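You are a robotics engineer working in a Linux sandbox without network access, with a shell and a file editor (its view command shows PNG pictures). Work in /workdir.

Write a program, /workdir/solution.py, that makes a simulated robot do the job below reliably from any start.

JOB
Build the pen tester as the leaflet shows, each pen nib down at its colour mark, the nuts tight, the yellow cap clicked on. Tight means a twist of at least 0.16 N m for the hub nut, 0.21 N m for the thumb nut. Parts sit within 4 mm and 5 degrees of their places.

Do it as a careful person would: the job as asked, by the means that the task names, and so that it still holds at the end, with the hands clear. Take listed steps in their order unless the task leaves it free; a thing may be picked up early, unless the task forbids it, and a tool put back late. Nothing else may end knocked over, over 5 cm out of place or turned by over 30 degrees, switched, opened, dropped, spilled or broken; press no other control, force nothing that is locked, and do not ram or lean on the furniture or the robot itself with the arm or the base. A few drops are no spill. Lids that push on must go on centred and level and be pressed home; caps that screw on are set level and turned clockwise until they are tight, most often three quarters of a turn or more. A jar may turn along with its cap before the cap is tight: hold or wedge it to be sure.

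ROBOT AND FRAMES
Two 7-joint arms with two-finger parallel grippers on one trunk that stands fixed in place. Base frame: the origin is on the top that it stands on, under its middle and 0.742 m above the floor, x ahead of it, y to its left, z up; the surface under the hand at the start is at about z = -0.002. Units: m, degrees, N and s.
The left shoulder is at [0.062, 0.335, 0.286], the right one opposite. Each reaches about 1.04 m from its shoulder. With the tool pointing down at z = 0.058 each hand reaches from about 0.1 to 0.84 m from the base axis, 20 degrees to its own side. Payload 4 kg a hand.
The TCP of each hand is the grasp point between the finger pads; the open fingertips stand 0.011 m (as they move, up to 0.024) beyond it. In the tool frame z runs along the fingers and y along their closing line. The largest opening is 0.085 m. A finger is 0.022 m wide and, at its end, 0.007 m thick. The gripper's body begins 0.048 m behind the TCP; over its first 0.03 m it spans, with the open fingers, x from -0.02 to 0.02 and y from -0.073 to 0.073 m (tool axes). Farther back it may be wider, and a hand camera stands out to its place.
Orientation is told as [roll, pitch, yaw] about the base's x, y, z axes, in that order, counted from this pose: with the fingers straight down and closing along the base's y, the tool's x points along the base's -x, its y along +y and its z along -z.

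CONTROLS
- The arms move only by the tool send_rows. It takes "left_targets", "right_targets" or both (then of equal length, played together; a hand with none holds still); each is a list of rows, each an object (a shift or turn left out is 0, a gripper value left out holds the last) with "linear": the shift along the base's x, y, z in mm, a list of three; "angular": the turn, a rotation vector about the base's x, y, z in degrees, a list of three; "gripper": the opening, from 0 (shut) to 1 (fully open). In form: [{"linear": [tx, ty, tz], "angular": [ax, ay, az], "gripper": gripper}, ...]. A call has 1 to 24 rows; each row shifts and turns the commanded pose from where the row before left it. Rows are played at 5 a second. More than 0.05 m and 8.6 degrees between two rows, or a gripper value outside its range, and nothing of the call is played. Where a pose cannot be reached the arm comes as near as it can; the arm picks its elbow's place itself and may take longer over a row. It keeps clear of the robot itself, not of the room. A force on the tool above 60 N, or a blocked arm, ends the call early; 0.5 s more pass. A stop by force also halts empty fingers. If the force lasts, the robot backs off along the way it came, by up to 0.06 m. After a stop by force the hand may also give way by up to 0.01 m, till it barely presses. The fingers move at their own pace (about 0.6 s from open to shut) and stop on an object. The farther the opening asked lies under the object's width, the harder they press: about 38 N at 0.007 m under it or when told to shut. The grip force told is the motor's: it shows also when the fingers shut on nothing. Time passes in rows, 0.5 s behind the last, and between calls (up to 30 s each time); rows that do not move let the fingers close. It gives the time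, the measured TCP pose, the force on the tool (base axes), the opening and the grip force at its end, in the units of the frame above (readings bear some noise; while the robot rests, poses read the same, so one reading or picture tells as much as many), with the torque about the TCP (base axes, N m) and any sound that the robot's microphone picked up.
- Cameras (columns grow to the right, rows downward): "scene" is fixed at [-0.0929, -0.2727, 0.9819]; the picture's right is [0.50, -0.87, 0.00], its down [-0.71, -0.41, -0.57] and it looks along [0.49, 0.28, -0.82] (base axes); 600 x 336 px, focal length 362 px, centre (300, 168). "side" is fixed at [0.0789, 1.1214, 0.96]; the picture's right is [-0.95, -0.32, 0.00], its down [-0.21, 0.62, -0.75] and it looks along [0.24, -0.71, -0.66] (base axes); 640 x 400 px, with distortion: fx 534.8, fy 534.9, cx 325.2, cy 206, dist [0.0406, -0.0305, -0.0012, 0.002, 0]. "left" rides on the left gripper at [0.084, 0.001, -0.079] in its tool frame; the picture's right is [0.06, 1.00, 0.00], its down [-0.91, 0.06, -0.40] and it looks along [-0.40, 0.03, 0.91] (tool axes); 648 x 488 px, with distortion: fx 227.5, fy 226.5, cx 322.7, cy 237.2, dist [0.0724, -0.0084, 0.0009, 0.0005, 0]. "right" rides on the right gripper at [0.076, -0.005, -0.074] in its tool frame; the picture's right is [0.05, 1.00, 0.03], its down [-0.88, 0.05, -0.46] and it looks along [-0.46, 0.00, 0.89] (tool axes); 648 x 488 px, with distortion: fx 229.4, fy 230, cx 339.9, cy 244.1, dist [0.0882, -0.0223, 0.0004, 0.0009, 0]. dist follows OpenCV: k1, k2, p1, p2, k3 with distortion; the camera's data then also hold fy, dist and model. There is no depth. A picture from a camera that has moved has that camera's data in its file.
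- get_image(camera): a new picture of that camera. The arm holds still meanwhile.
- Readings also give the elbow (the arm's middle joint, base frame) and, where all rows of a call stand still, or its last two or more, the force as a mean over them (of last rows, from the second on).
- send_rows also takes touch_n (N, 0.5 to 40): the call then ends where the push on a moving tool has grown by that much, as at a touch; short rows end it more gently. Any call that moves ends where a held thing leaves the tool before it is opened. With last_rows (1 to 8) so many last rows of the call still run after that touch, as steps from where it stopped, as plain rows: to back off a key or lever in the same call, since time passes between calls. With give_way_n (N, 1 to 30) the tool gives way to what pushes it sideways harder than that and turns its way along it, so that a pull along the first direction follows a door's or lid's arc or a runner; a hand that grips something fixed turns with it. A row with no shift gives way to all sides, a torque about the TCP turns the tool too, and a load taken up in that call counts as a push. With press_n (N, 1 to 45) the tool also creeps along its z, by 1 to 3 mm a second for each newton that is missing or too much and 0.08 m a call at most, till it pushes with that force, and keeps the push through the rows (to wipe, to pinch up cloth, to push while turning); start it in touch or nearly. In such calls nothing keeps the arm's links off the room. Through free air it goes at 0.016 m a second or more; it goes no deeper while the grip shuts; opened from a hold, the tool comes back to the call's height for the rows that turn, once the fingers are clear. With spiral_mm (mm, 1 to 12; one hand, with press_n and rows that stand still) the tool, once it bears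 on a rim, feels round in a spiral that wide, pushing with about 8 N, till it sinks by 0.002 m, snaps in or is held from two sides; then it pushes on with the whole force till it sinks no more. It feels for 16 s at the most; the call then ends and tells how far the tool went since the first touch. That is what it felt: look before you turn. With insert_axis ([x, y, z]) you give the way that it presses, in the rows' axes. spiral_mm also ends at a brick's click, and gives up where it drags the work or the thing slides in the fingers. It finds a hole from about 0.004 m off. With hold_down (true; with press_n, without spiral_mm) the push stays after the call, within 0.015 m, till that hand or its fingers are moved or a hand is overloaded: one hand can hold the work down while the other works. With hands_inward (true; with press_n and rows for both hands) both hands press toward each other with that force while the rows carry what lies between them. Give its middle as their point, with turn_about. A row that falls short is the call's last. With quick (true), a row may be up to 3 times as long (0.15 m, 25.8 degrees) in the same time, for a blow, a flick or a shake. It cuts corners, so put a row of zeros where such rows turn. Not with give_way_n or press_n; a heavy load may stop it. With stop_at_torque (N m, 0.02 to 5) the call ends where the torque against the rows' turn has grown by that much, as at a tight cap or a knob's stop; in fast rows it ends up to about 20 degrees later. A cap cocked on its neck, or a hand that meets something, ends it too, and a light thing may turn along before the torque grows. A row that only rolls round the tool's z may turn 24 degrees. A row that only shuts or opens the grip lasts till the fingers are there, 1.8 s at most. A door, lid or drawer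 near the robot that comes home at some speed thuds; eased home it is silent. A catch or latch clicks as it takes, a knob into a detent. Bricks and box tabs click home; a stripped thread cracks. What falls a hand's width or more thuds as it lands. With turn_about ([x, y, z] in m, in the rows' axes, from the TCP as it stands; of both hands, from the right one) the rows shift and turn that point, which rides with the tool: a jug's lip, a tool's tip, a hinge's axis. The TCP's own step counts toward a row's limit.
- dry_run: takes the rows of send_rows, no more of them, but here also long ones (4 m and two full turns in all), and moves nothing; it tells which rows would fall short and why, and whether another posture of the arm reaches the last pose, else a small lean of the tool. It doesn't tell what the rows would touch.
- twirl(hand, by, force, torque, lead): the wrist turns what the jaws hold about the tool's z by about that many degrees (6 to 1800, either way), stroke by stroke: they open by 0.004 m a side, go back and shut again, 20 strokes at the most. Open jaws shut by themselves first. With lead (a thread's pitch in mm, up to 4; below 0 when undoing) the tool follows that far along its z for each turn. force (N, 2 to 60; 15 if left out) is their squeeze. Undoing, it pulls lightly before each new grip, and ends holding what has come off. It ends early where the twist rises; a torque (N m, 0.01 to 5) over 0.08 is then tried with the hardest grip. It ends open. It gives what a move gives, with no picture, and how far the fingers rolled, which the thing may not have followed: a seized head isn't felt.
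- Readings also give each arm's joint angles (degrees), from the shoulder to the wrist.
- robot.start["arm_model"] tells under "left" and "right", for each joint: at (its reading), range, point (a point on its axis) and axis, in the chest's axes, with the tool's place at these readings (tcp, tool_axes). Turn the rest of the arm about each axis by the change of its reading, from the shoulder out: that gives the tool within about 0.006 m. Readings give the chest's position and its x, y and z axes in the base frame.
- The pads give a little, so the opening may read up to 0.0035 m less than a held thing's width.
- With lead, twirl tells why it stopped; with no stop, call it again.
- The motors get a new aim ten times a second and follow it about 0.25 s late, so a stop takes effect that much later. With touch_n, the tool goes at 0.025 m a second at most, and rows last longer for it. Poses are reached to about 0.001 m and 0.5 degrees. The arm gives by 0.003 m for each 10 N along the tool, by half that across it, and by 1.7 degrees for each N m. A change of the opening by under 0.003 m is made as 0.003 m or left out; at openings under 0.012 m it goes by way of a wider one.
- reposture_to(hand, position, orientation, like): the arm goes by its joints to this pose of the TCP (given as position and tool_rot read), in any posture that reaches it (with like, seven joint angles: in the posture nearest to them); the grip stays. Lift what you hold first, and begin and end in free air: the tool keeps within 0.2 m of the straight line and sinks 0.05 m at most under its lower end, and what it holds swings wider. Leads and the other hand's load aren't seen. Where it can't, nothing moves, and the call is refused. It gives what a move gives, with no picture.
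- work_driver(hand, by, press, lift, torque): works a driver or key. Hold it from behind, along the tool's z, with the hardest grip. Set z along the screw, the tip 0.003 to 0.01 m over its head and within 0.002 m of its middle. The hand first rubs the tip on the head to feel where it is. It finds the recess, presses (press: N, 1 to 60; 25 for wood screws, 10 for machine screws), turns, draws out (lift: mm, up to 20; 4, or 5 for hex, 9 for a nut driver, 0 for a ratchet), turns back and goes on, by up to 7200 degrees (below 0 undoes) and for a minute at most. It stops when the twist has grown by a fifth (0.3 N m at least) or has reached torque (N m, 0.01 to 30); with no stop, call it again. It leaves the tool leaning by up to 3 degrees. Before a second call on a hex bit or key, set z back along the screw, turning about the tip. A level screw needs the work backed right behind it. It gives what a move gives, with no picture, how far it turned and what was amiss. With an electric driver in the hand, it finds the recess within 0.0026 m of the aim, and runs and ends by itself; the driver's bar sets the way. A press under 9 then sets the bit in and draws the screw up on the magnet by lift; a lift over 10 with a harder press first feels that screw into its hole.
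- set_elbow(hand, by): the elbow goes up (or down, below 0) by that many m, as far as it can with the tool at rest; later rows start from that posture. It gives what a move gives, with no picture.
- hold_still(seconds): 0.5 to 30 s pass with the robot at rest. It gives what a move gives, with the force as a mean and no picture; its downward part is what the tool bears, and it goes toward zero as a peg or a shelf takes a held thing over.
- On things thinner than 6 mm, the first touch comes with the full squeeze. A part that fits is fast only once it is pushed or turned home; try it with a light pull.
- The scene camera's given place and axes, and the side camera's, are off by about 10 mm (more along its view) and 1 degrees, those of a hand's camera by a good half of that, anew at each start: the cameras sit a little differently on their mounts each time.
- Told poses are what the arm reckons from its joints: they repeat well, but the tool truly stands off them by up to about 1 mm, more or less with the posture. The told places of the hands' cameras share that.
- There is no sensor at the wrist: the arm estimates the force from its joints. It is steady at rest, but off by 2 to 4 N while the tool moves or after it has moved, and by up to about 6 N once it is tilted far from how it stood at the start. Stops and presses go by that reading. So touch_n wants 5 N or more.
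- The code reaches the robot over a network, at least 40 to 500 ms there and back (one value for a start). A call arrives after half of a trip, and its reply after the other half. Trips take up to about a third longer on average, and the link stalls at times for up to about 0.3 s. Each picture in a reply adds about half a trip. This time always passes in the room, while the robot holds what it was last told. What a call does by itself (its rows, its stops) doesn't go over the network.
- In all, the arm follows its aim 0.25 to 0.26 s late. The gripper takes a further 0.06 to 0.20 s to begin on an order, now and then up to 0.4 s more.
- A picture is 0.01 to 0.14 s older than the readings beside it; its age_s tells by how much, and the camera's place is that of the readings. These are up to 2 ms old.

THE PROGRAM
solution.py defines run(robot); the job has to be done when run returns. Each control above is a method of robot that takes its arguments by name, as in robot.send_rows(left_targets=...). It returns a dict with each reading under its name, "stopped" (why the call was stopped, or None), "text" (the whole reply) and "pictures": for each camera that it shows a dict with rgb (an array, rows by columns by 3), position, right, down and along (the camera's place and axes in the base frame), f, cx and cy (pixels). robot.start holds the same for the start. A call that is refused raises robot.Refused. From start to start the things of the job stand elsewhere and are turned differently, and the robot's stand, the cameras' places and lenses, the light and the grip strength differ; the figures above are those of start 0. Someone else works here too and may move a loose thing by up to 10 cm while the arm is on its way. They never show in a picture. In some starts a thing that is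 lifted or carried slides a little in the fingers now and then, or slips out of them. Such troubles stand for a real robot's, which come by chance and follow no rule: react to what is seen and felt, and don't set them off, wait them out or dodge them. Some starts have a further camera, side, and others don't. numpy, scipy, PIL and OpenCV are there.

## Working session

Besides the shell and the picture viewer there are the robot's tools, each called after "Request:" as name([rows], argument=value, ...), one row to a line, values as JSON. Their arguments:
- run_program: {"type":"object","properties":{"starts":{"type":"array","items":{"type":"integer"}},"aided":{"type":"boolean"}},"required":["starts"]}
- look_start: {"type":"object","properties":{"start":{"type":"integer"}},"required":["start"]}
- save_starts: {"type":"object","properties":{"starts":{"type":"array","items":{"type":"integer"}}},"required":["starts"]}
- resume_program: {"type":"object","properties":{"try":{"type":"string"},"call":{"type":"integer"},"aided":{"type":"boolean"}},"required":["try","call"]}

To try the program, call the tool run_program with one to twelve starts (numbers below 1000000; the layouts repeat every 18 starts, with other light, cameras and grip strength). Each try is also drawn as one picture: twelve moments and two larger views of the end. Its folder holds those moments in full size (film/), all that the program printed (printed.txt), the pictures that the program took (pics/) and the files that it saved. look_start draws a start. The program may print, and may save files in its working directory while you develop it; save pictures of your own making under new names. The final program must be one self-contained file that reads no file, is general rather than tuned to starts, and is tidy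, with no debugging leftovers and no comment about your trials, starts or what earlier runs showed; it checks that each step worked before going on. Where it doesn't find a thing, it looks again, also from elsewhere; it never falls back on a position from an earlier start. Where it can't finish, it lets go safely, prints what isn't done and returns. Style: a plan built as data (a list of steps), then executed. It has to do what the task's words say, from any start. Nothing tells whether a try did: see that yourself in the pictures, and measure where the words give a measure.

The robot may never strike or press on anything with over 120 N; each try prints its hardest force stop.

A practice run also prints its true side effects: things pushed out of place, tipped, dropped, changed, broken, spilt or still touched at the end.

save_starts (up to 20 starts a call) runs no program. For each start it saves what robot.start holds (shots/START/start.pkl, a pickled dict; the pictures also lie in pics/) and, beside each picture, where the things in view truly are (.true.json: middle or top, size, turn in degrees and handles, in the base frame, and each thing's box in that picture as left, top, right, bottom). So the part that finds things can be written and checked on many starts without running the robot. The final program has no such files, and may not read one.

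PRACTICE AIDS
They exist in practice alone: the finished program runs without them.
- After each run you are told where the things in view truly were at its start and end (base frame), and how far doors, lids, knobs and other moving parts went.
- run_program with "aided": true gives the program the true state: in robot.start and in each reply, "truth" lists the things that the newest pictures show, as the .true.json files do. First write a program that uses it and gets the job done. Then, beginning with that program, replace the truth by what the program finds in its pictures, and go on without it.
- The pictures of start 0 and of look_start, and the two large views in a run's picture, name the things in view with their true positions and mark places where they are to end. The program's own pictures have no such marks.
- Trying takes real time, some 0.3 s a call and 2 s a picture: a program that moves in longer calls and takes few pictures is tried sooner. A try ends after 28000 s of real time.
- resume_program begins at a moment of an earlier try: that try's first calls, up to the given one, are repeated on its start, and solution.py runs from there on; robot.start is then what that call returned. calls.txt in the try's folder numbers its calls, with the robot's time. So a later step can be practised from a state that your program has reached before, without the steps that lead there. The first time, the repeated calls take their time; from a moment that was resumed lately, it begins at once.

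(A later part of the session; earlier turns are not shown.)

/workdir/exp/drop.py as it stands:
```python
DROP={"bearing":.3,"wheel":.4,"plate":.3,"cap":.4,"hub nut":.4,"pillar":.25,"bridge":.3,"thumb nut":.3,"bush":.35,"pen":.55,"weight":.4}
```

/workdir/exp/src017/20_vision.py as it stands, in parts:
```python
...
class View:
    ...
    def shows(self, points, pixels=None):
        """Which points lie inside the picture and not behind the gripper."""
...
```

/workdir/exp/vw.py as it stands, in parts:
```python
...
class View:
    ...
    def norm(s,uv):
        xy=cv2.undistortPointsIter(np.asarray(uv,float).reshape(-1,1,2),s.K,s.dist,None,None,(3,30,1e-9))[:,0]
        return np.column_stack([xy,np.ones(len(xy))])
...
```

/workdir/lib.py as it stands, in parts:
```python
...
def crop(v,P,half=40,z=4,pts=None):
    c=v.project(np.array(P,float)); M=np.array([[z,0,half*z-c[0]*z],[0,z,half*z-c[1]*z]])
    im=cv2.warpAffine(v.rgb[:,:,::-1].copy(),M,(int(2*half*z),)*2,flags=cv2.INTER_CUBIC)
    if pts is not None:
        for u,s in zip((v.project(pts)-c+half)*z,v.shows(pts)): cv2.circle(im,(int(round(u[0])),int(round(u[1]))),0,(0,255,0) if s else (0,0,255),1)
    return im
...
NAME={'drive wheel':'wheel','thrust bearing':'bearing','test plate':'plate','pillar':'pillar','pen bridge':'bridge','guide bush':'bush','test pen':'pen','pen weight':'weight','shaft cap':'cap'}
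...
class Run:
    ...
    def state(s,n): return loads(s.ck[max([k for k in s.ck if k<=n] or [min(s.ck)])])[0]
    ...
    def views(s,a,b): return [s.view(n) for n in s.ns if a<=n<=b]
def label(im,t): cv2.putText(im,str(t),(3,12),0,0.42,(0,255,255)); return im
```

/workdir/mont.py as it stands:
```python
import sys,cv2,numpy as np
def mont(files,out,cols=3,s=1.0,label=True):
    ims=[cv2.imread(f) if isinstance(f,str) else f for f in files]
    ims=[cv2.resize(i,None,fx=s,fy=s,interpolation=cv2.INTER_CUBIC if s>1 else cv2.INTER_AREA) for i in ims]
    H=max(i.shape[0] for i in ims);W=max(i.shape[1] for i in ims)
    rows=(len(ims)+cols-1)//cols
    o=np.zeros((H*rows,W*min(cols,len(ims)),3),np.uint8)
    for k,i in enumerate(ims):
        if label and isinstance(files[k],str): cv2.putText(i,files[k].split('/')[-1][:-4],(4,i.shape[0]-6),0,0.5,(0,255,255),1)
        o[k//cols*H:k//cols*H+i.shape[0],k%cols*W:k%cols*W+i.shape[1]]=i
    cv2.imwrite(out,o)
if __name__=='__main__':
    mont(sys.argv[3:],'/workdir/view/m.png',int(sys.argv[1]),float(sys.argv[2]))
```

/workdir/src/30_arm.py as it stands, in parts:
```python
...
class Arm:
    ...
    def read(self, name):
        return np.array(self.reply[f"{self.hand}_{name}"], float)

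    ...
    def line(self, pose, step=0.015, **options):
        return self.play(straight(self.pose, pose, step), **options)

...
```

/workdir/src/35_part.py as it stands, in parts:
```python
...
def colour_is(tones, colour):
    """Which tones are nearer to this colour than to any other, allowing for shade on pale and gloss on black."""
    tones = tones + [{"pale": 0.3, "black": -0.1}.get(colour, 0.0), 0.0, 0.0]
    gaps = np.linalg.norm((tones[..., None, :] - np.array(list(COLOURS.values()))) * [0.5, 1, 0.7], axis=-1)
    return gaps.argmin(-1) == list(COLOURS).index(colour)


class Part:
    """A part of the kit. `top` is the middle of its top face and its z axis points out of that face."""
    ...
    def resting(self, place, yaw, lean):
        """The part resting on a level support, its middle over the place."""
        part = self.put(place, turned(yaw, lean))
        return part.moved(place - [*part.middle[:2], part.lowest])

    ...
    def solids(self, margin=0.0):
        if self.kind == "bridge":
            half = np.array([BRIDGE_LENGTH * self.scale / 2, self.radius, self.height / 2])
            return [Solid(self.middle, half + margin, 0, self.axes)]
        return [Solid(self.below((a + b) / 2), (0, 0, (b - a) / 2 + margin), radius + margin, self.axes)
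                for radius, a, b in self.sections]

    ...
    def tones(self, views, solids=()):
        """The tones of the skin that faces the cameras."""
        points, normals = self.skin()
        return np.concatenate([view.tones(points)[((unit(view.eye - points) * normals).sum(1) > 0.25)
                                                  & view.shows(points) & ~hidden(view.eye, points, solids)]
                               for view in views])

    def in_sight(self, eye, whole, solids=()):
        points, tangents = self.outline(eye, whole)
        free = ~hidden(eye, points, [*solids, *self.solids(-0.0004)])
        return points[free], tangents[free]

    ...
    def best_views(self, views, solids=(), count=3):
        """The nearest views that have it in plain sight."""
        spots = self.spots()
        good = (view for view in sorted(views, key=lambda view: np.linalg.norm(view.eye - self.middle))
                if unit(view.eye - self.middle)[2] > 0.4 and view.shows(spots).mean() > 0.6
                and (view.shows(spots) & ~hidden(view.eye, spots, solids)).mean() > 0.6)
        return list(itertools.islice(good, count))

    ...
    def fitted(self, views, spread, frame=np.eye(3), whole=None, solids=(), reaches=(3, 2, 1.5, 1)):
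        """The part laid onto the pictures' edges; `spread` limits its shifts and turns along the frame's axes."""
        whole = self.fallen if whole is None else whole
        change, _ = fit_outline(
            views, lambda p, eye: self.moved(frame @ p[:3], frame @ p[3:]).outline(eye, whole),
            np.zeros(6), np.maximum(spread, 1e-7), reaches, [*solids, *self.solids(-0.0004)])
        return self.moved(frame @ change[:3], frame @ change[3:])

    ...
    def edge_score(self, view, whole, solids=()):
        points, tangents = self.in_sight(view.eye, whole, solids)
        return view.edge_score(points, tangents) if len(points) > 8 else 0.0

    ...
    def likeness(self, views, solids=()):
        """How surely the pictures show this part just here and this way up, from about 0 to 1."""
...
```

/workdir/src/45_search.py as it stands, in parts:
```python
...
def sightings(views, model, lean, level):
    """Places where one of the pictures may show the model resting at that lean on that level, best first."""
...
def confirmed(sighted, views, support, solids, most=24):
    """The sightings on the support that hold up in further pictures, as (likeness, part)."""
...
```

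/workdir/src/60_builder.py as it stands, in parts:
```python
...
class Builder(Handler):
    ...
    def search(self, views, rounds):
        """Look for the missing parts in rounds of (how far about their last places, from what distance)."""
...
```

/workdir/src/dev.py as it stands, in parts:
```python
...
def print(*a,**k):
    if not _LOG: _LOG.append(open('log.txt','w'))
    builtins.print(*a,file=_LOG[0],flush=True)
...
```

Request:
run_program(starts=[42,54,57,51,53,41,50,45], aided=true)

```text
start 42: the program ran to its end; ended at 2381 s after 1193 calls; force stops 0; side effects: tester weight is still touched; picture: runs/018_start42/film.png
truly, at the start (base frame, m): drive wheel middle [0.541, -0.032, 0.008], turned -72.0 degrees; thrust bearing middle [0.453, -0.158, 0.001], turned -9.0 degrees; test plate middle [0.07, 0.523, 0.007], turned 6.0 degrees; pillar middle [0.359, -0.099, 0.032], turned 14.0 degrees; pillar middle [0.409, -0.247, 0.032], turned 112.0 degrees; pen bridge middle [0.156, 0.01, 0.001], turned -108.0 degrees; guide bush middle [0.277, 0.057, 0.012], turned 48.0 degrees; test pen middle [0.502, 0.587, 0.066], turned -95.0 degrees; pen weight middle [0.37, 0.739, 0.007], turned 127.0 degrees; guide bush middle [0.295, 0.669, 0.012], turned 115.0 degrees; test pen middle [0.497, 0.534, 0.066], turned -95.0 degrees; pen weight middle [0.454, 0.103, 0.007], turned 115.0 degrees; guide bush middle [0.224, 0.386, 0.012], turned -180.0 degrees; test pen middle [0.507, 0.639, 0.066], turned -95.0 degrees; pen weight middle [0.363, -0.206, 0.007], turned -94.0 degrees; shaft cap middle [0.265, 0.422, 0.003], turned 93.0 degrees
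truly, at the end (base frame, m): drive wheel middle [0.282, 0.203, 0.042], turned 114.0 degrees; thrust bearing middle [0.357, 0.279, 0.035], turned -31.0 degrees; test plate middle [0.357, 0.28, 0.052], turned -74.0 degrees; pillar middle [0.368, 0.398, 0.065], turned 144.0 degrees; pillar middle [0.346, 0.16, 0.065], turned -165.0 degrees; pen bridge middle [0.357, 0.279, 0.107], turned -95.0 degrees; guide bush middle [0.351, 0.223, 0.106], turned 57.0 degrees; test pen middle [0.411, 0.3, 0.054], turned -171.0 degrees; pen weight middle [0.246, 0.684, 0.022], turned 90.0 degrees; guide bush middle [0.364, 0.353, 0.106], turned -111.0 degrees; test pen middle [0.36, 0.317, 0.112], turned -57.0 degrees; pen weight middle [0.349, 0.223, 0.176], turned 94.0 degrees; guide bush middle [0.36, 0.317, 0.106], turned 151.0 degrees; test pen middle [0.351, 0.223, 0.112], turned -86.0 degrees; pen weight middle [0.363, -0.206, 0.007], turned -94.0 degrees; shaft cap middle [0.283, 0.204, 0.064], turned 110.0 degrees
#931 fit blue pen at the blue mark: there is no clear way for the arm
#1038 fit red pen at the red mark: no hand can get at the red pen
#1092 fit weight at the blue mark: the arm was stopped on its way
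#1099 fit weight at the blue mark: the weight did not go down to its place
#1106 fit weight at the blue mark: the weight did not go down to its place
#1113 fit weight at the blue mark: the weight did not go down to its place
#1120 fit weight at the blue mark: the weight did not go down to its place
#1127 fit weight at the blue mark: the weight did not go down to its place
#1134 withdraw: the weight did not go down to its place
#1141 withdraw: the weight did not go down to its place
#1148 withdraw: the weight did not go down to its place
#1155 withdraw: the weight did not go down to its place
#1162 withdraw: the weight did not go down to its place
#1169 withdraw: the weight did not go down to its place
#1176 withdraw: the weight did not go down to its place
gave up
real 2147 cpu 477

start 54: the program ran to its end; ended at 3052 s after 1437 calls; force stops 0; side effects: tester pen red on the floor; picture: runs/018_start54/film.png
truly, at the start (base frame, m): drive wheel middle [0.336, -0.368, 0.011], turned -31.0 degrees; thrust bearing middle [0.119, 0.151, 0.004], turned -176.0 degrees; test plate middle [0.376, 0.463, 0.01], turned -101.0 degrees; pillar middle [0.504, 0.193, 0.034], turned -71.0 degrees; pillar middle [0.4, -0.375, 0.034], turned -108.0 degrees; pen bridge middle [0.183, -0.106, 0.004], turned 77.0 degrees; guide bush middle [0.341, -0.141, 0.014], turned -175.0 degrees; test pen middle [0.552, 0.435, 0.069], turned -104.0 degrees; pen weight middle [0.432, -0.29, 0.01], turned 49.0 degrees; guide bush middle [0.283, -0.193, 0.014], turned 103.0 degrees; test pen middle [0.539, 0.384, 0.069], turned -104.0 degrees; pen weight middle [0.272, -0.12, 0.01], turned 172.0 degrees; guide bush middle [0.691, 0.347, 0.014], turned 107.0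 degrees; test pen middle [0.561, 0.487, 0.069], turned -104.0 degrees; pen weight middle [0.538, 0.219, 0.01], turned -175.0 degrees; shaft cap middle [0.216, 0.178, 0.006], turned -27.0 degrees
truly, at the end (base frame, m): 
#173 fit wheel at the shaft: the fingers did not get hold of the wheel
#279 fit cap at the shaft: the cap is no longer where it was
#508 fit cap at the shaft: the cap was not found
#960 fit blue pen at the blue mark: the blue pen is no longer where it was
#1008 fit red pen at the red mark: the red pen is no longer where it was
#1254 fit red pen at the red mark: the red pen was not found
#1345 fit weight at the blue mark: the weight did not go down to its place
#1354 fit weight at the blue mark: the weight is no longer where it was
BUILT
real 2537 cpu 598

start 57: the program ran to its end; ended at 1879 s after 789 calls; force stops 0; side effects: none; picture: runs/018_start57/film.png
truly, at the start (base frame, m): drive wheel middle [0.324, 0.025, 0.01], turned -153.0 degrees; thrust bearing middle [0.39, -0.021, 0.003], turned -128.0 degrees; test plate middle [0.229, 0.521, 0.009], turned 43.0 degrees; pillar middle [0.448, 0.015, 0.037], turned 69.0 degrees; pillar middle [0.288, 0.063, 0.037], turned 157.0 degrees; pen bridge middle [0.168, 0.008, 0.003], turned -94.0 degrees; guide bush middle [0.497, 0.674, 0.015], turned -78.0 degrees; test pen middle [0.458, 0.57, 0.076], turned -93.0 degrees; pen weight middle [0.163, 0.213, 0.009], turned 79.0 degrees; guide bush middle [0.306, 0.804, 0.015], turned -106.0 degrees; test pen middle [0.455, 0.511, 0.076], turned -92.0 degrees; pen weight middle [-0.002, 0.104, 0.009], turned 150.0 degrees; guide bush middle [0.306, -0.228, 0.015], turned 48.0 degrees; test pen middle [0.46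, 0.629, 0.076], turned -93.0 degrees; pen weight middle [0.055, 0.6, 0.009], turned 101.0 degrees; shaft cap middle [0.476, 0.191, 0.005], turned 130.0 degrees
truly, at the end (base frame, m): drive wheel middle [0.248, 0.167, 0.048], turned -110.0 degrees; thrust bearing middle [0.327, 0.256, 0.041], turned -145.0 degrees; test plate middle [0.327, 0.256, 0.06], turned -37.0 degrees; pillar middle [0.321, 0.121, 0.075], turned 52.0 degrees; pillar middle [0.333, 0.39, 0.075], turned 170.0 degrees; pen bridge middle [0.327, 0.256, 0.121], turned -92.0 degrees; guide bush middle [0.324, 0.192, 0.12], turned -156.0 degrees; test pen middle [0.331, 0.34, 0.128], turned 19.0 degrees; pen weight middle [0.333, 0.342, 0.199], turned -137.0 degrees; guide bush middle [0.331, 0.34, 0.12], turned -170.0 degrees; test pen middle [0.329, 0.3, 0.128], turned -96.0 degrees; pen weight middle [0.326, 0.191, 0.199], turned 132.0 degrees; guide bush middle [0.328, 0.299, 0.12], turned 147.0 degrees; test pen middle [0.324, 0.192, 0.128], turned -95.0 degrees; pen weight middle [0.329, 0.302, 0.199], turned 98.0 degrees; shaft cap middle [0.247, 0.167, 0.073], turned 112.0 degrees
#142 fit plate at the spindle: the plate is no longer where it was
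#569 fit red pen at the red mark: the red pen is no longer where it was
#650 fit weight at the green mark: there is no clear way for the arm
#747 fit weight at the red mark: the weight has its bore at the other end
BUILT
real 1486 cpu 209

start 51: the program ran to its end; ended at 4035 s after 1876 calls; force stops 0; side effects: none; picture: runs/018_start51/film.png
truly, at the start (base frame, m): drive wheel middle [0.186, -0.061, 0.009], turned 85.0 degrees; thrust bearing middle [0.268, -0.446, 0.002], turned 77.0 degrees; test plate middle [0.231, 0.153, 0.008], turned -76.0 degrees; pillar middle [0.401, -0.337, 0.031], turned -42.0 degrees; pillar middle [0.3, -0.392, 0.031], turned 109.0 degrees; pen bridge middle [0.04, -0.528, 0.002], turned -136.0 degrees; guide bush middle [0.409, -0.435, 0.012], turned -115.0 degrees; test pen middle [0.452, 0.085, 0.065], turned -98.0 degrees; pen weight middle [0.385, 0.251, 0.008], turned -154.0 degrees; guide bush middle [0.155, -0.515, 0.012], turned -127.0 degrees; test pen middle [0.445, 0.034, 0.065], turned -98.0 degrees; pen weight middle [0.408, -0.259, 0.008], turned 41.0 degrees; guide bush middle [0.332, 0.272, 0.012], turned 4.0 degrees; test pen middle [0.46, 0.135, 0.065], turned -98.0 degrees; pen weight middle [0.327, -0.747, 0.008], turned -163.0 degrees; shaft cap middle [0.139, -0.307, 0.004], turned 49.0 degrees
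truly, at the end (base frame, m): drive wheel middle [0.216, -0.284, 0.041], turned 47.0 degrees; thrust bearing middle [0.291, -0.214, 0.035], turned 163.0 degrees; test plate middle [0.291, -0.214, 0.051], turned -159.0 degrees; pillar middle [0.275, -0.33, 0.064], turned 37.0 degrees; pillar middle [0.308, -0.1, 0.064], turned 146.0 degrees; pen bridge middle [0.291, -0.215, 0.104], turned -98.0 degrees; guide bush middle [0.302, -0.143, 0.103], turned -84.0 degrees; test pen middle [0.302, -0.144, 0.109], turned -122.0 degrees; pen weight middle [0.297, -0.179, 0.171], turned 138.0 degrees; guide bush middle [0.283, -0.269, 0.103], turned -48.0 degrees; test pen middle [0.296, -0.178, 0.11], turned -76.0 degrees; pen weight middle [0.281, -0.269, 0.171], turned -129.0 degrees; test pen middle [0.283, -0.269, 0.109], turned -158.0 degrees; pen weight middle [0.302, -0.145, 0.171], turned -36.0 degrees; shaft cap middle [0.157, -0.335, 0.005], turned 175.0 degrees; hub nut middle [0.291, -0.215, 0.075], turned 61.0 degrees
#462 fit cap at the shaft: the cap is no longer where it was
#706 fit cap at the shaft: the cap is no longer where it was
#996 fit cap at the shaft: the cap was not found
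#1632 fit red pen at the red mark: the red pen does not sit at its place
#1748 fit weight at the green mark: the weight did not go down to its place
#1758 fit weight at the green mark: the weight is no longer where it was
#1776 fit weight at the green mark: there is no clear way for the arm
BUILT
real 3341 cpu 912

start 53: the program ran to its end; ended at 743 s after 338 calls; force stops 0; side effects: tester wheel is still touched; picture: runs/018_start53/film.png
truly, at the start (base frame, m): drive wheel middle [0.523, -0.32, 0.005], turned 169.0 degrees; thrust bearing middle [0.555, -0.75, -0.003], turned -165.0 degrees; test plate middle [0.261, 0.138, 0.004], turned -162.0 degrees; pillar middle [0.535, -0.579, 0.031], turned 167.0 degrees; pillar middle [0.369, -0.806, 0.031], turned -45.0 degrees; pen bridge middle [0.19, -0.681, -0.003], turned -124.0 degrees; guide bush middle [0.202, -0.158, 0.009], turned 91.0 degrees; test pen middle [0.417, 0.082, 0.069], turned -78.0 degrees; pen weight middle [0.128, 0.012, 0.004], turned -71.0 degrees; guide bush middle [0.175, -0.32, 0.009], turned 64.0 degrees; test pen middle [0.43, 0.025, 0.069], turned -78.0 degrees; pen weight middle [0.416, -0.666, 0.004], turned 20.0 degrees; guide bush middle [0.496, -0.157, 0.009], turned -153.0 degrees; test pen middle [0.404, 0.139, 0.069], turned -78.0 degrees; pen weight middle [0.156, -0.406, 0.004], turned -61.0 degrees; shaft cap middle [0.207, -0.239, -0.001], turned -95.0 degrees
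truly, at the end (base frame, m): drive wheel middle [0.409, -0.519, 0.019], turned 116.0 degrees; thrust bearing middle [0.372, -0.255, 0.035], turned -63.0 degrees; test plate middle [0.261, 0.138, 0.004], turned -162.0 degrees; pillar middle [0.535, -0.579, 0.031], turned 167.0 degrees; pillar middle [0.369, -0.806, 0.031], turned -45.0 degrees; pen bridge middle [0.19, -0.681, -0.003], turned -124.0 degrees; guide bush middle [0.202, -0.158, 0.009], turned 91.0 degrees; test pen middle [0.417, 0.082, 0.069], turned -78.0 degrees; pen weight middle [0.128, 0.012, 0.004], turned -71.0 degrees; guide bush middle [0.175, -0.32, 0.009], turned 64.0 degrees; test pen middle [0.43, 0.025, 0.069], turned -78.0 degrees; pen weight middle [0.416, -0.666, 0.004], turned 20.0 degrees; guide bush middle [0.496, -0.157, 0.009], turned -153.0 degrees; test pen middle [0.404, 0.139, 0.069], turned -78.0 degrees; pen weight middle [0.156, -0.406, 0.004], turned -61.0 degrees; shaft cap middle [0.207, -0.239, -0.001], turned -95.0 degrees
#245 fit wheel at the shaft: the wheel did not go down to its place
#252 fit wheel at the shaft: the wheel did not go down to its place
#260 fit wheel at the shaft: the wheel did not go down to its place
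#267 fit wheel at the shaft: the wheel did not go down to its place
#274 fit wheel at the shaft: the wheel did not go down to its place
#281 fit wheel at the shaft: the wheel did not go down to its place
#288 fit wheel at the shaft: the wheel did not go down to its place
#295 fit plate at the spindle: the wheel did not go down to its place
#302 fit plate at the spindle: the wheel did not go down to its place
#309 fit plate at the spindle: the wheel did not go down to its place
#316 fit plate at the spindle: the wheel did not go down to its place
#323 fit plate at the spindle: the wheel did not go down to its place
#330 fit plate at the spindle: the wheel did not go down to its place
#337 fit plate at the spindle: the wheel did not go down to its place
gave up
real 729 cpu 133

start 41: the program ran to its end; ended at 960 s after 405 calls; force stops 0; side effects: none; picture: runs/018_start41/film.png
truly, at the start (base frame, m): drive wheel middle [0.045, -0.098, 0.013], turned 20.0 degrees; thrust bearing middle [0.362, -0.127, 0.006], turned 1.0 degrees; test plate middle [0.244, 0.419, 0.012], turned -53.0 degrees; pillar middle [0.465, -0.176, 0.038], turned 146.0 degrees; pillar middle [0.412, -0.333, 0.038], turned -152.0 degrees; pen bridge middle [0.197, -0.263, 0.006], turned -85.0 degrees; guide bush middle [-0.001, 0.459, 0.017], turned -16.0 degrees; test pen middle [0.393, 0.415, 0.076], turned -85.0 degrees; pen weight middle [0.222, 0.554, 0.012], turned 88.0 degrees; guide bush middle [0.448, 0.029, 0.017], turned 100.0 degrees; test pen middle [0.398, 0.358, 0.076], turned -85.0 degrees; pen weight middle [0.327, -0.235, 0.012], turned 117.0 degrees; guide bush middle [0.153, 0.146, 0.017], turned -125.0 degrees; test pen middle [0.388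, 0.472, 0.076], turned -85.0 degrees; pen weight middle [0.128, 0.217, 0.012], turned -48.0 degrees; shaft cap middle [0.267, -0.217, 0.008], turned -99.0 degrees
truly, at the end (base frame, m): drive wheel middle [0.243, -0.008, 0.049], turned 85.0 degrees; thrust bearing middle [0.308, 0.088, 0.042], turned 35.0 degrees; test plate middle [0.242, 0.311, 0.032], turned -85.0 degrees; pillar middle [0.465, -0.176, 0.038], turned 146.0 degrees; pillar middle [0.412, -0.333, 0.038], turned -152.0 degrees; pen bridge middle [0.197, -0.263, 0.006], turned -85.0 degrees; guide bush middle [-0.001, 0.459, 0.017], turned -16.0 degrees; test pen middle [0.393, 0.415, 0.076], turned -85.0 degrees; pen weight middle [0.222, 0.554, 0.012], turned 88.0 degrees; guide bush middle [0.448, 0.029, 0.017], turned 100.0 degrees; test pen middle [0.398, 0.358, 0.076], turned -85.0 degrees; pen weight middle [0.327, -0.235, 0.012], turned 117.0 degrees; guide bush middle [0.153, 0.146, 0.017], turned -125.0 degrees; test pen middle [0.388, 0.472, 0.076], turned -85.0 degrees; pen weight middle [0.128, 0.217, 0.012], turned -48.0 degrees; shaft cap middle [0.267, -0.217, 0.008], turned -99.0 degrees
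#404 fit plate at the spindle: the plate was not found
gave up
real 734 cpu 93

start 50: the program ran to its end; ended at 778 s after 389 calls; force stops 0; side effects: none; picture: runs/018_start50/film.png
truly, at the start (base frame, m): drive wheel middle [0.415, 0.199, 0.009], turned -13.0 degrees; thrust bearing middle [0.474, -0.104, 0.003], turned 141.0 degrees; test plate middle [0.09, 0.163, 0.008], turned 98.0 degrees; pillar middle [0.347, -0.386, 0.033], turned -54.0 degrees; pillar middle [0.378, -0.278, 0.033], turned 103.0 degrees; pen bridge middle [0.185, -0.08, 0.003], turned -84.0 degrees; guide bush middle [0.303, 0.578, 0.013], turned 133.0 degrees; test pen middle [0.383, 0.425, 0.067], turned -82.0 degrees; pen weight middle [0.347, -0.203, 0.008], turned 108.0 degrees; guide bush middle [0.416, 0.133, 0.013], turned -145.0 degrees; test pen middle [0.39, 0.374, 0.067], turned -82.0 degrees; pen weight middle [0.401, -0.056, 0.008], turned 70.0 degrees; guide bush middle [0.187, -0.315, 0.013], turned 113.0 degrees; test pen middle [0.376, 0.477, 0.067], turned -82.0 degrees; pen weight middle [0.174, 0.358, 0.008], turned -144.0 degrees; shaft cap middle [0.49, -0.175, 0.005], turned -173.0 degrees
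truly, at the end (base frame, m): drive wheel middle [0.257, 0.003, 0.042], turned -48.0 degrees; thrust bearing middle [0.311, 0.093, 0.036], turned 148.0 degrees; test plate middle [0.167, 0.06, 0.029], turned 69.0 degrees; pillar middle [0.347, -0.386, 0.033], turned -54.0 degrees; pillar middle [0.378, -0.278, 0.033], turned 103.0 degrees; pen bridge middle [0.185, -0.08, 0.003], turned -84.0 degrees; guide bush middle [0.303, 0.578, 0.013], turned 133.0 degrees; test pen middle [0.383, 0.425, 0.067], turned -82.0 degrees; pen weight middle [0.347, -0.203, 0.008], turned 108.0 degrees; guide bush middle [0.416, 0.133, 0.013], turned -145.0 degrees; test pen middle [0.39, 0.374, 0.067], turned -82.0 degrees; pen weight middle [0.401, -0.056, 0.008], turned 70.0 degrees; guide bush middle [0.187, -0.315, 0.013], turned 113.0 degrees; test pen middle [0.376, 0.477, 0.067], turned -82.0 degrees; pen weight middle [0.174, 0.358, 0.008], turned -144.0 degrees; shaft cap middle [0.49, -0.175, 0.005], turned -173.0 degrees
#387 fit plate at the spindle: the plate was not found
gave up
real 752 cpu 135

start 45: the program ran to its end; ended at 2147 s after 800 calls; force stops 0; side effects: none; picture: runs/018_start45/film.png
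truly, at the start (base frame, m): drive wheel middle [0.797, 0.64, 0.01], turned 153.0 degrees; thrust bearing middle [0.19, -0.053, 0.003], turned 109.0 degrees; test plate middle [0.482, 0.53, 0.009], turned -16.0 degrees; pillar middle [0.295, -0.064, 0.036], turned 121.0 degrees; pillar middle [0.336, -0.239, 0.036], turned -125.0 degrees; pen bridge middle [0.219, 0.186, 0.003], turned -126.0 degrees; guide bush middle [0.37, 0.042, 0.015], turned -19.0 degrees; test pen middle [0.765, 0.362, 0.074], turned -136.0 degrees; pen weight middle [0.41, -0.021, 0.009], turned -76.0 degrees; guide bush middle [0.217, -0.121, 0.015], turned -147.0 degrees; test pen middle [0.724, 0.322, 0.074], turned -136.0 degrees; pen weight middle [0.28, -0.008, 0.009], turned 169.0 degrees; guide bush middle [0.797, 0.491, 0.015], turned -84.0 degrees; test pen middle [0.807, 0.403, 0.074], turned -136.0 degrees; pen weight middle [0.109, -0.165, 0.009], turned 161.0 degrees; shaft cap middle [0.633, 0.41, 0.005], turned 136.0 degrees
truly, at the end (base frame, m): drive wheel middle [0.797, 0.64, 0.01], turned 153.0 degrees; thrust bearing middle [0.188, -0.052, 0.016], turned 20.0 degrees; test plate middle [0.482, 0.53, 0.009], turned -16.0 degrees; pillar middle [0.295, -0.064, 0.036], turned 121.0 degrees; pillar middle [0.336, -0.239, 0.036], turned -125.0 degrees; pen bridge middle [0.219, 0.186, 0.003], turned -126.0 degrees; guide bush middle [0.37, 0.042, 0.015], turned -19.0 degrees; test pen middle [0.765, 0.362, 0.074], turned -136.0 degrees; pen weight middle [0.41, -0.021, 0.009], turned -76.0 degrees; guide bush middle [0.217, -0.121, 0.015], turned -147.0 degrees; test pen middle [0.724, 0.322, 0.074], turned -136.0 degrees; pen weight middle [0.28, -0.008, 0.009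], turned 169.0 degrees; guide bush middle [0.797, 0.491, 0.015], turned -84.0 degrees; test pen middle [0.807, 0.403, 0.074], turned -136.0 degrees; pen weight middle [0.109, -0.165, 0.009], turned 161.0 degrees; shaft cap middle [0.633, 0.41, 0.005], turned 136.0 degrees
#289 fit bearing at the spindle: the bearing is no longer where it was
#542 fit bearing at the spindle: the fingers did not get hold of the bearing
#562 fit bearing at the spindle: the fingers did not get hold of the bearing
#630 fit bearing at the spindle: the bearing is no longer where it was
#651 fit bearing at the spindle: the bearing is no longer where it was
#799 fit bearing at the spindle: the bearing is no longer where it was
gave up
real 1791 cpu 553
```

```bash
cd /workdir && cat > ep.py <<'E'
"""belief vs truth at each pick of a dropped part"""
from lib import *
import re
for d in sys.argv[1:]:
    R=Run(d); print('##',d); last=None
    L=open(R.d+'/log.txt').read().split('\n'); n=0; line=''; show=False
    def truth(kind,n,p):
        T=[t for i in R.ns if n-45<i<=n+4 for t in R.log[i][2].get('truth') or [] if NAME.get(t['name'],t['name'])==kind]
        if not T: return '?'
        t=min(T[::-1][:12],key=lambda t:np.linalg.norm(np.array(t['centre'][:2])-p[:2])); return f"{t['tilt']}"
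    for l in L:
        if l.startswith('  #'): n=int(l.split()[0][1:])
        elif l.startswith('====='):
            if ' try 0' in l:
                if show: print(line)
                name=(re.findall(r"'([^']*)'",l)+[''])[1]; kind='pen' if 'pen' in name else name; line=name+':'; show=False
        elif 'FORCED' in l: line+=f' DROP@{n}'; show=True
        elif l.startswith('   cand') and l.endswith('True True'):
            m=re.search(r'(0\.\d+) \[(.*)\] (\d+)',l); s=f" see{m[3]}({m[1][1:]})"
            if not line.endswith(s) and line.count('see')<9: line+=s
        elif l.startswith('   MOVE'):
            m=re.findall(r'\[([^\]]*)\] (\d+)',l); p=np.array(m[0][0].split(),float); line+=f' @{n} {m[0][1]}[T{truth(kind,n,p)}]>{m[1][1]}'
        elif ': the' in l or ': no' in l:
            if 'slipped' not in l and not line.endswith(l[-14:]): line+=' !'+l[-14:]
    if show: print(line)
E
python3 ep.py 018_start{42,54,57,51,53,41,50,45}
```

```text
## 018_start42
wheel: @118 0[T0]>0 DROP@127 see0(.79) @137 0[T0]>0 DROP@144 see90(.6) @158 90[T90]>0 @178 0[T0]>0
cap: @222 0[T0]>0 DROP@230 see0(.28) see90(.38) @245 90[T90]>0 see180(.53) @275 180[T180]>90 @294 90[T90]>0
hub nut: @326 0[T?]>0 DROP@334 see0(.59) @350 0[T?]>0 DROP@357 see0(.56) @368 0[T?]>0
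bush: @492 0[T0]>0 DROP@506 see180(.46) @519 180[T0]>80 @546 0[T0]>0
bush: @565 80[T80]>0 DROP@574 see80(.38) @588 80[T80]>80 DROP@602 see80(.43) @612 80[T80]>80 DROP@624 see80(.42) @639 80[T80]>80 @660 80[T87]>0
bush: @689 0[T0]>0 DROP@697 see180(.55) @712 180[T180]>80 @730 80[T80]>0 DROP@741 see180(.54) @787 180[T?]>80 @805 80[T80]>0
green pen: @835 0[T1]>0 DROP@842 see0(.33) see0(.48) @857 0[T7]>0 see90(.37) @876 90[T90]>0
blue pen: @898 0[T1]>0 DROP@905 see90(.41) @922 90[T90]>0 !ay for the arm @931 90[T90]>90 @949 90[T90]>0
red pen: @973 0[T1]>0 DROP@980 see90(.37) @999 90[T90]>90 @1012 90[T91]>0 DROP@1021 see90(.41) !at the red pen
weight: @1056 0[T0]>0 DROP@1065 see90(.36) @1082 90[T90]>90 DROP@1091 !ped on its way !n to its place
## 018_start54
wheel: @163 0[T0]>0 !d of the wheel see0(.8) @181 0[T0]>0 see90(.45) @203 90[T90]>90 DROP@214 see0(.84) @228 0[T0]>0
cap: @271 0[T0]>0 !r where it was see0(.45) @289 0[T0]>0 DROP@297 see90(.33) see90(.32) ! was not found
pillar: @547 0[T0]>0 DROP@557 see90(.45) @571 90[T90]>0 DROP@583 see90(.46) @595 90[T90]>0
green pen: @756 0[T1]>0 DROP@763 see90(.33) see90(.32) see90(.34) @936 90[T90]>0
blue pen: @956 0[T6]>0 !r where it was see0(.48) @969 0[T6]>0 DROP@975 see0(.45) @988 0[T3]>0
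red pen: @1006 0[T3]>0 !r where it was see0(.48) @1014 0[T3]>0 DROP@1021 ! was not found
weight: @1254 0[T0]>0 DROP@1266 see0(.36) @1275 0[T0]>0
weight: @1293 0[T0]>0 DROP@1300 see90(.36) @1310 90[T0]>0 !n to its place @1352 0[T90]>0 !r where it was see180(.45) @1365 180[T0]>90 @1394 90[T?]>0
## 018_start57
hub nut: @196 0[T?]>0 see0(.62) @212 0[T?]>0 DROP@219 see0(.58) @230 0[T?]>0
bridge: @295 0[T0]>0 DROP@303 see0(.65) @313 0[T0]>0
red pen: @474 0[T1]>0 DROP@481 see90(.4) @501 90[T90]>0 see90(.37) @528 90[T90]>90 @543 90[T90]>0 DROP@552 see90(.4) @563 90[T90]>0 !r where it was see90(.42) @578 90[T90]>0
weight: @607 0[T0]>0 DROP@621 see90(.38) @639 90[T90]>0 !ay for the arm @650 90[T90]>90 DROP@666 see90(.39) @676 90[T90]>90 @689 0[T0]>0
## 018_start51
cap: @183 0[T0]>0 DROP@198 see90(.29) see90(.28) see0(.27) @457 0[T90]>0 !r where it was see0(.27) @694 0[T90]>0 !r where it was see90(.29) see0(.27) see90(.3) see90(.29) see0(.26) ! was not found
hub nut: @996 0[T?]>0 DROP@1003 see0(.33) see0(.66) @1016 0[T?]>0 DROP@1023 see0(.57) @1032 0[T?]>0 DROP@1039 see0(.55) @1046 0[T?]>0
bush: @1208 0[T0]>0 DROP@1217 see180(.26) see180(.49) @1231 180[T0]>80 DROP@1237 see180(.5) @1244 180[T0]>80 DROP@1252 see180(.44) @1262 0[T?]>0
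bush: @1284 180[T?]>80 @1302 0[T0]>0 DROP@1312 see80(.41) @1319 80[T80]>80 @1338 80[T81]>0
bush: @1364 80[T80]>0 DROP@1372 see0(.26) see80(.52) @1388 80[T80]>0 @1403 0[T1]>0 DROP@1413 see80(.46) @1420 80[T80]>0
green pen: @1441 0[T1]>0 DROP@1449 see90(.38) @1480 90[T90]>90 DROP@1489 see90(.34) @1528 90[T90]>0
blue pen: @1554 0[T1]>0 DROP@1567 see90(.48) @1586 90[T90]>0
weight: @1644 0[T0]>0 DROP@1652 see90(.41) @1677 90[T90]>90 @1704 90[T90]>0 !n to its place @1755 0[T90]>0 !r where it was see90(.36) @1771 90[T90]>0 !ay for the arm @1776 90[T90]>90 @1792 90[T90]>0
## 018_start53
wheel: @228 0[T0]>0 DROP@235 !n to its place
## 018_start41
plate: @144 0[T0]>0 DROP@158 see0(.27) see0(.29) ! was not found
## 018_start50
wheel: @124 0[T0]>0 DROP@131 see0(.79) @141 0[T0]>0
plate: @160 0[T0]>0 DROP@170 ! was not found
## 018_start45
bearing: @90 0[T0]>0 DROP@98 see90(.26) see90(.45) @284 90[T90]>0 !r where it was see90(.32) see90(.26) see90(.25) see90(.32) see90(.26) @528 90[T90]>90 !of the bearing see90(.38) @550 90[T90]>90 !of the bearing see90(.28) @627 90[T90]>0 !r where it was @647 90[T90]>0 !r where it was @793 90[T90]>0 !r where it was
```

```bash
cd /workdir && cat > show.py <<'E'
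"""show.py RUN:kind:from:to[:half] ... nearest views of the odd part"""
from lib import *
rows=[]
for a in sys.argv[1:]:
    d,kind,n0,n1,*h=a.split(':'); R=Run(d); V=R.views(int(n0),int(n1)); h=int(h[0]) if h else 32
    t=max([t for v in V for t in v.truth or [] if NAME.get(t['name'])==kind],key=lambda t:min(t['tilt'],30)); P=np.array(t['centre']); print(a,t['centre'],t['tilt'])
    V=sorted((v for v in V if v.shows(P)),key=lambda v:np.linalg.norm(v.eye-P))
    ims=[label(crop(v,P,h,96/h),v.n) for v in V[:6]]; rows.append(np.hstack((ims+[ims[0]*0]*6)[:6]))
cv2.imwrite('view/a.png',np.vstack(rows))
E
python3 show.py 018_start51:cap:199:300:24 018_start54:cap:298:400:24 018_start45:bearing:99:289:48 018_start41:plate:159:200:128 018_start42:pen:1022:1038:96
```

```text
018_start51:cap:199:300:24 [0.157, -0.335, 0.005] 90
018_start54:cap:298:400:24 [0.196, 0.1, 0.006] 90
018_start45:bearing:99:289:48 [0.188, -0.052, 0.016] 90
018_start41:plate:159:200:128 [0.242, 0.311, 0.032] 13
018_start42:pen:1022:1038:96 [0.411, 0.3, 0.054] 90
```

View /workdir/view/a.png

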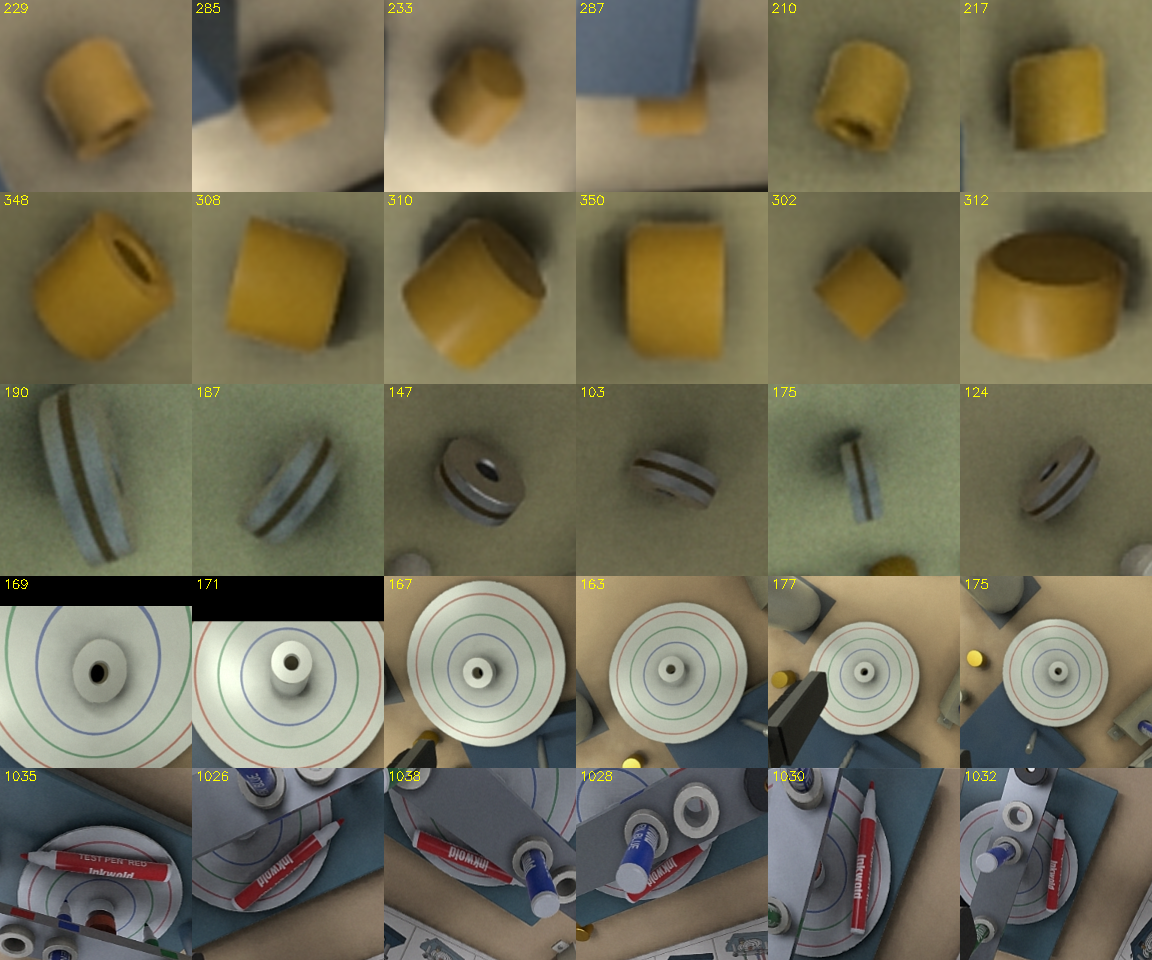

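```bash
cd /workdir && cat > t8.py <<'E'
from lib import *
rows=[]
for d,kind,n0,n1,h in [('018_start51','cap',199,240,20),('018_start54','cap',298,315,20),('018_start45','bearing',99,130,32),('018_start54','weight',1301,1310,32),('018_start51','weight',1653,1677,32)]:
    R=Run(d); V=R.views(n0,n1); B=R.state(n0+1).bench
    t=max([t for v in V for t in v.truth or [] if NAME.get(t['name'])==kind],key=lambda t:min(t['tilt'],30)); P=np.array(t['centre'])
    m=Part(kind,B.scale,P); S=B.solids()
    f=confirmed(sightings(V,m,90,B.level),V,B.table,S); f.sort(key=lambda x:-x[0])
    print(d,kind,P,[(round(float(l),2),round(1000*np.linalg.norm(p.middle-P)),round(p.yaw)) for l,p in f[:4]])
    p=min(f,key=lambda x:np.linalg.norm(x[1].middle-P)-x[0]*.03)[1]; best=p.best_views(V,S)
    alt=[m.resting(np.array([*P[:2],B.level]),y,90).fitted(best,[.001,.001,.0002,0,0,.1]) for y in range(0,360,10)]
    q=max(alt,key=lambda a:a.likeness(best)); print('   best',round(q.likeness(best),2),round(q.yaw),[round(float(q.edge_score(v,True)),2) for v in best],colour_is(q.tones(best),q.colour).mean())
    rows.append(np.hstack([crop(v,P,h,96/h,x.in_sight(v.eye,True)[0]) for x in (p,q) for v in (best*2)[:3]]))
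cv2.imwrite('view/a.png',np.vstack(rows))
E
python3 t8.py
```

```text
018_start51 cap [ 0.157 -0.335  0.005] [(0.29, 0, -94), (0.2, 1, 1), (0.13, 7, 34), (0.12, 2, -2)]
   best 0.29 -96 [0.25, 0.35, 0.33] 0.9642857142857143
018_start54 cap [0.196 0.1   0.006] [(0.32, 1, -43), (0.3, 1, -43), (0.22, 2, -133)]
   best 0.32 -43 [0.36, 0.38, 0.28] 0.9107142857142857
018_start45 bearing [ 0.188 -0.052  0.016] [(0.24, 9, -246), (0.19, 337, -215), (0.14, 283, -229), (0.14, 212, -213)]
   best 0.24 -249 [0.2, 0.24, 0.27] 0.98
018_start54 weight [ 0.279 -0.145  0.012] [(0.36, 1, -257)]
   best 0.36 -258 [0.34, 0.41, 0.34] 1.0
018_start51 weight [ 0.48  -0.227  0.009] [(0.37, 1, -77), (0.32, 2, 13), (0.0, 472, 50), (-0.0, 427, 48)]
   best 0.4 -256 [0.44, 0.42, 0.34] 1.0
```

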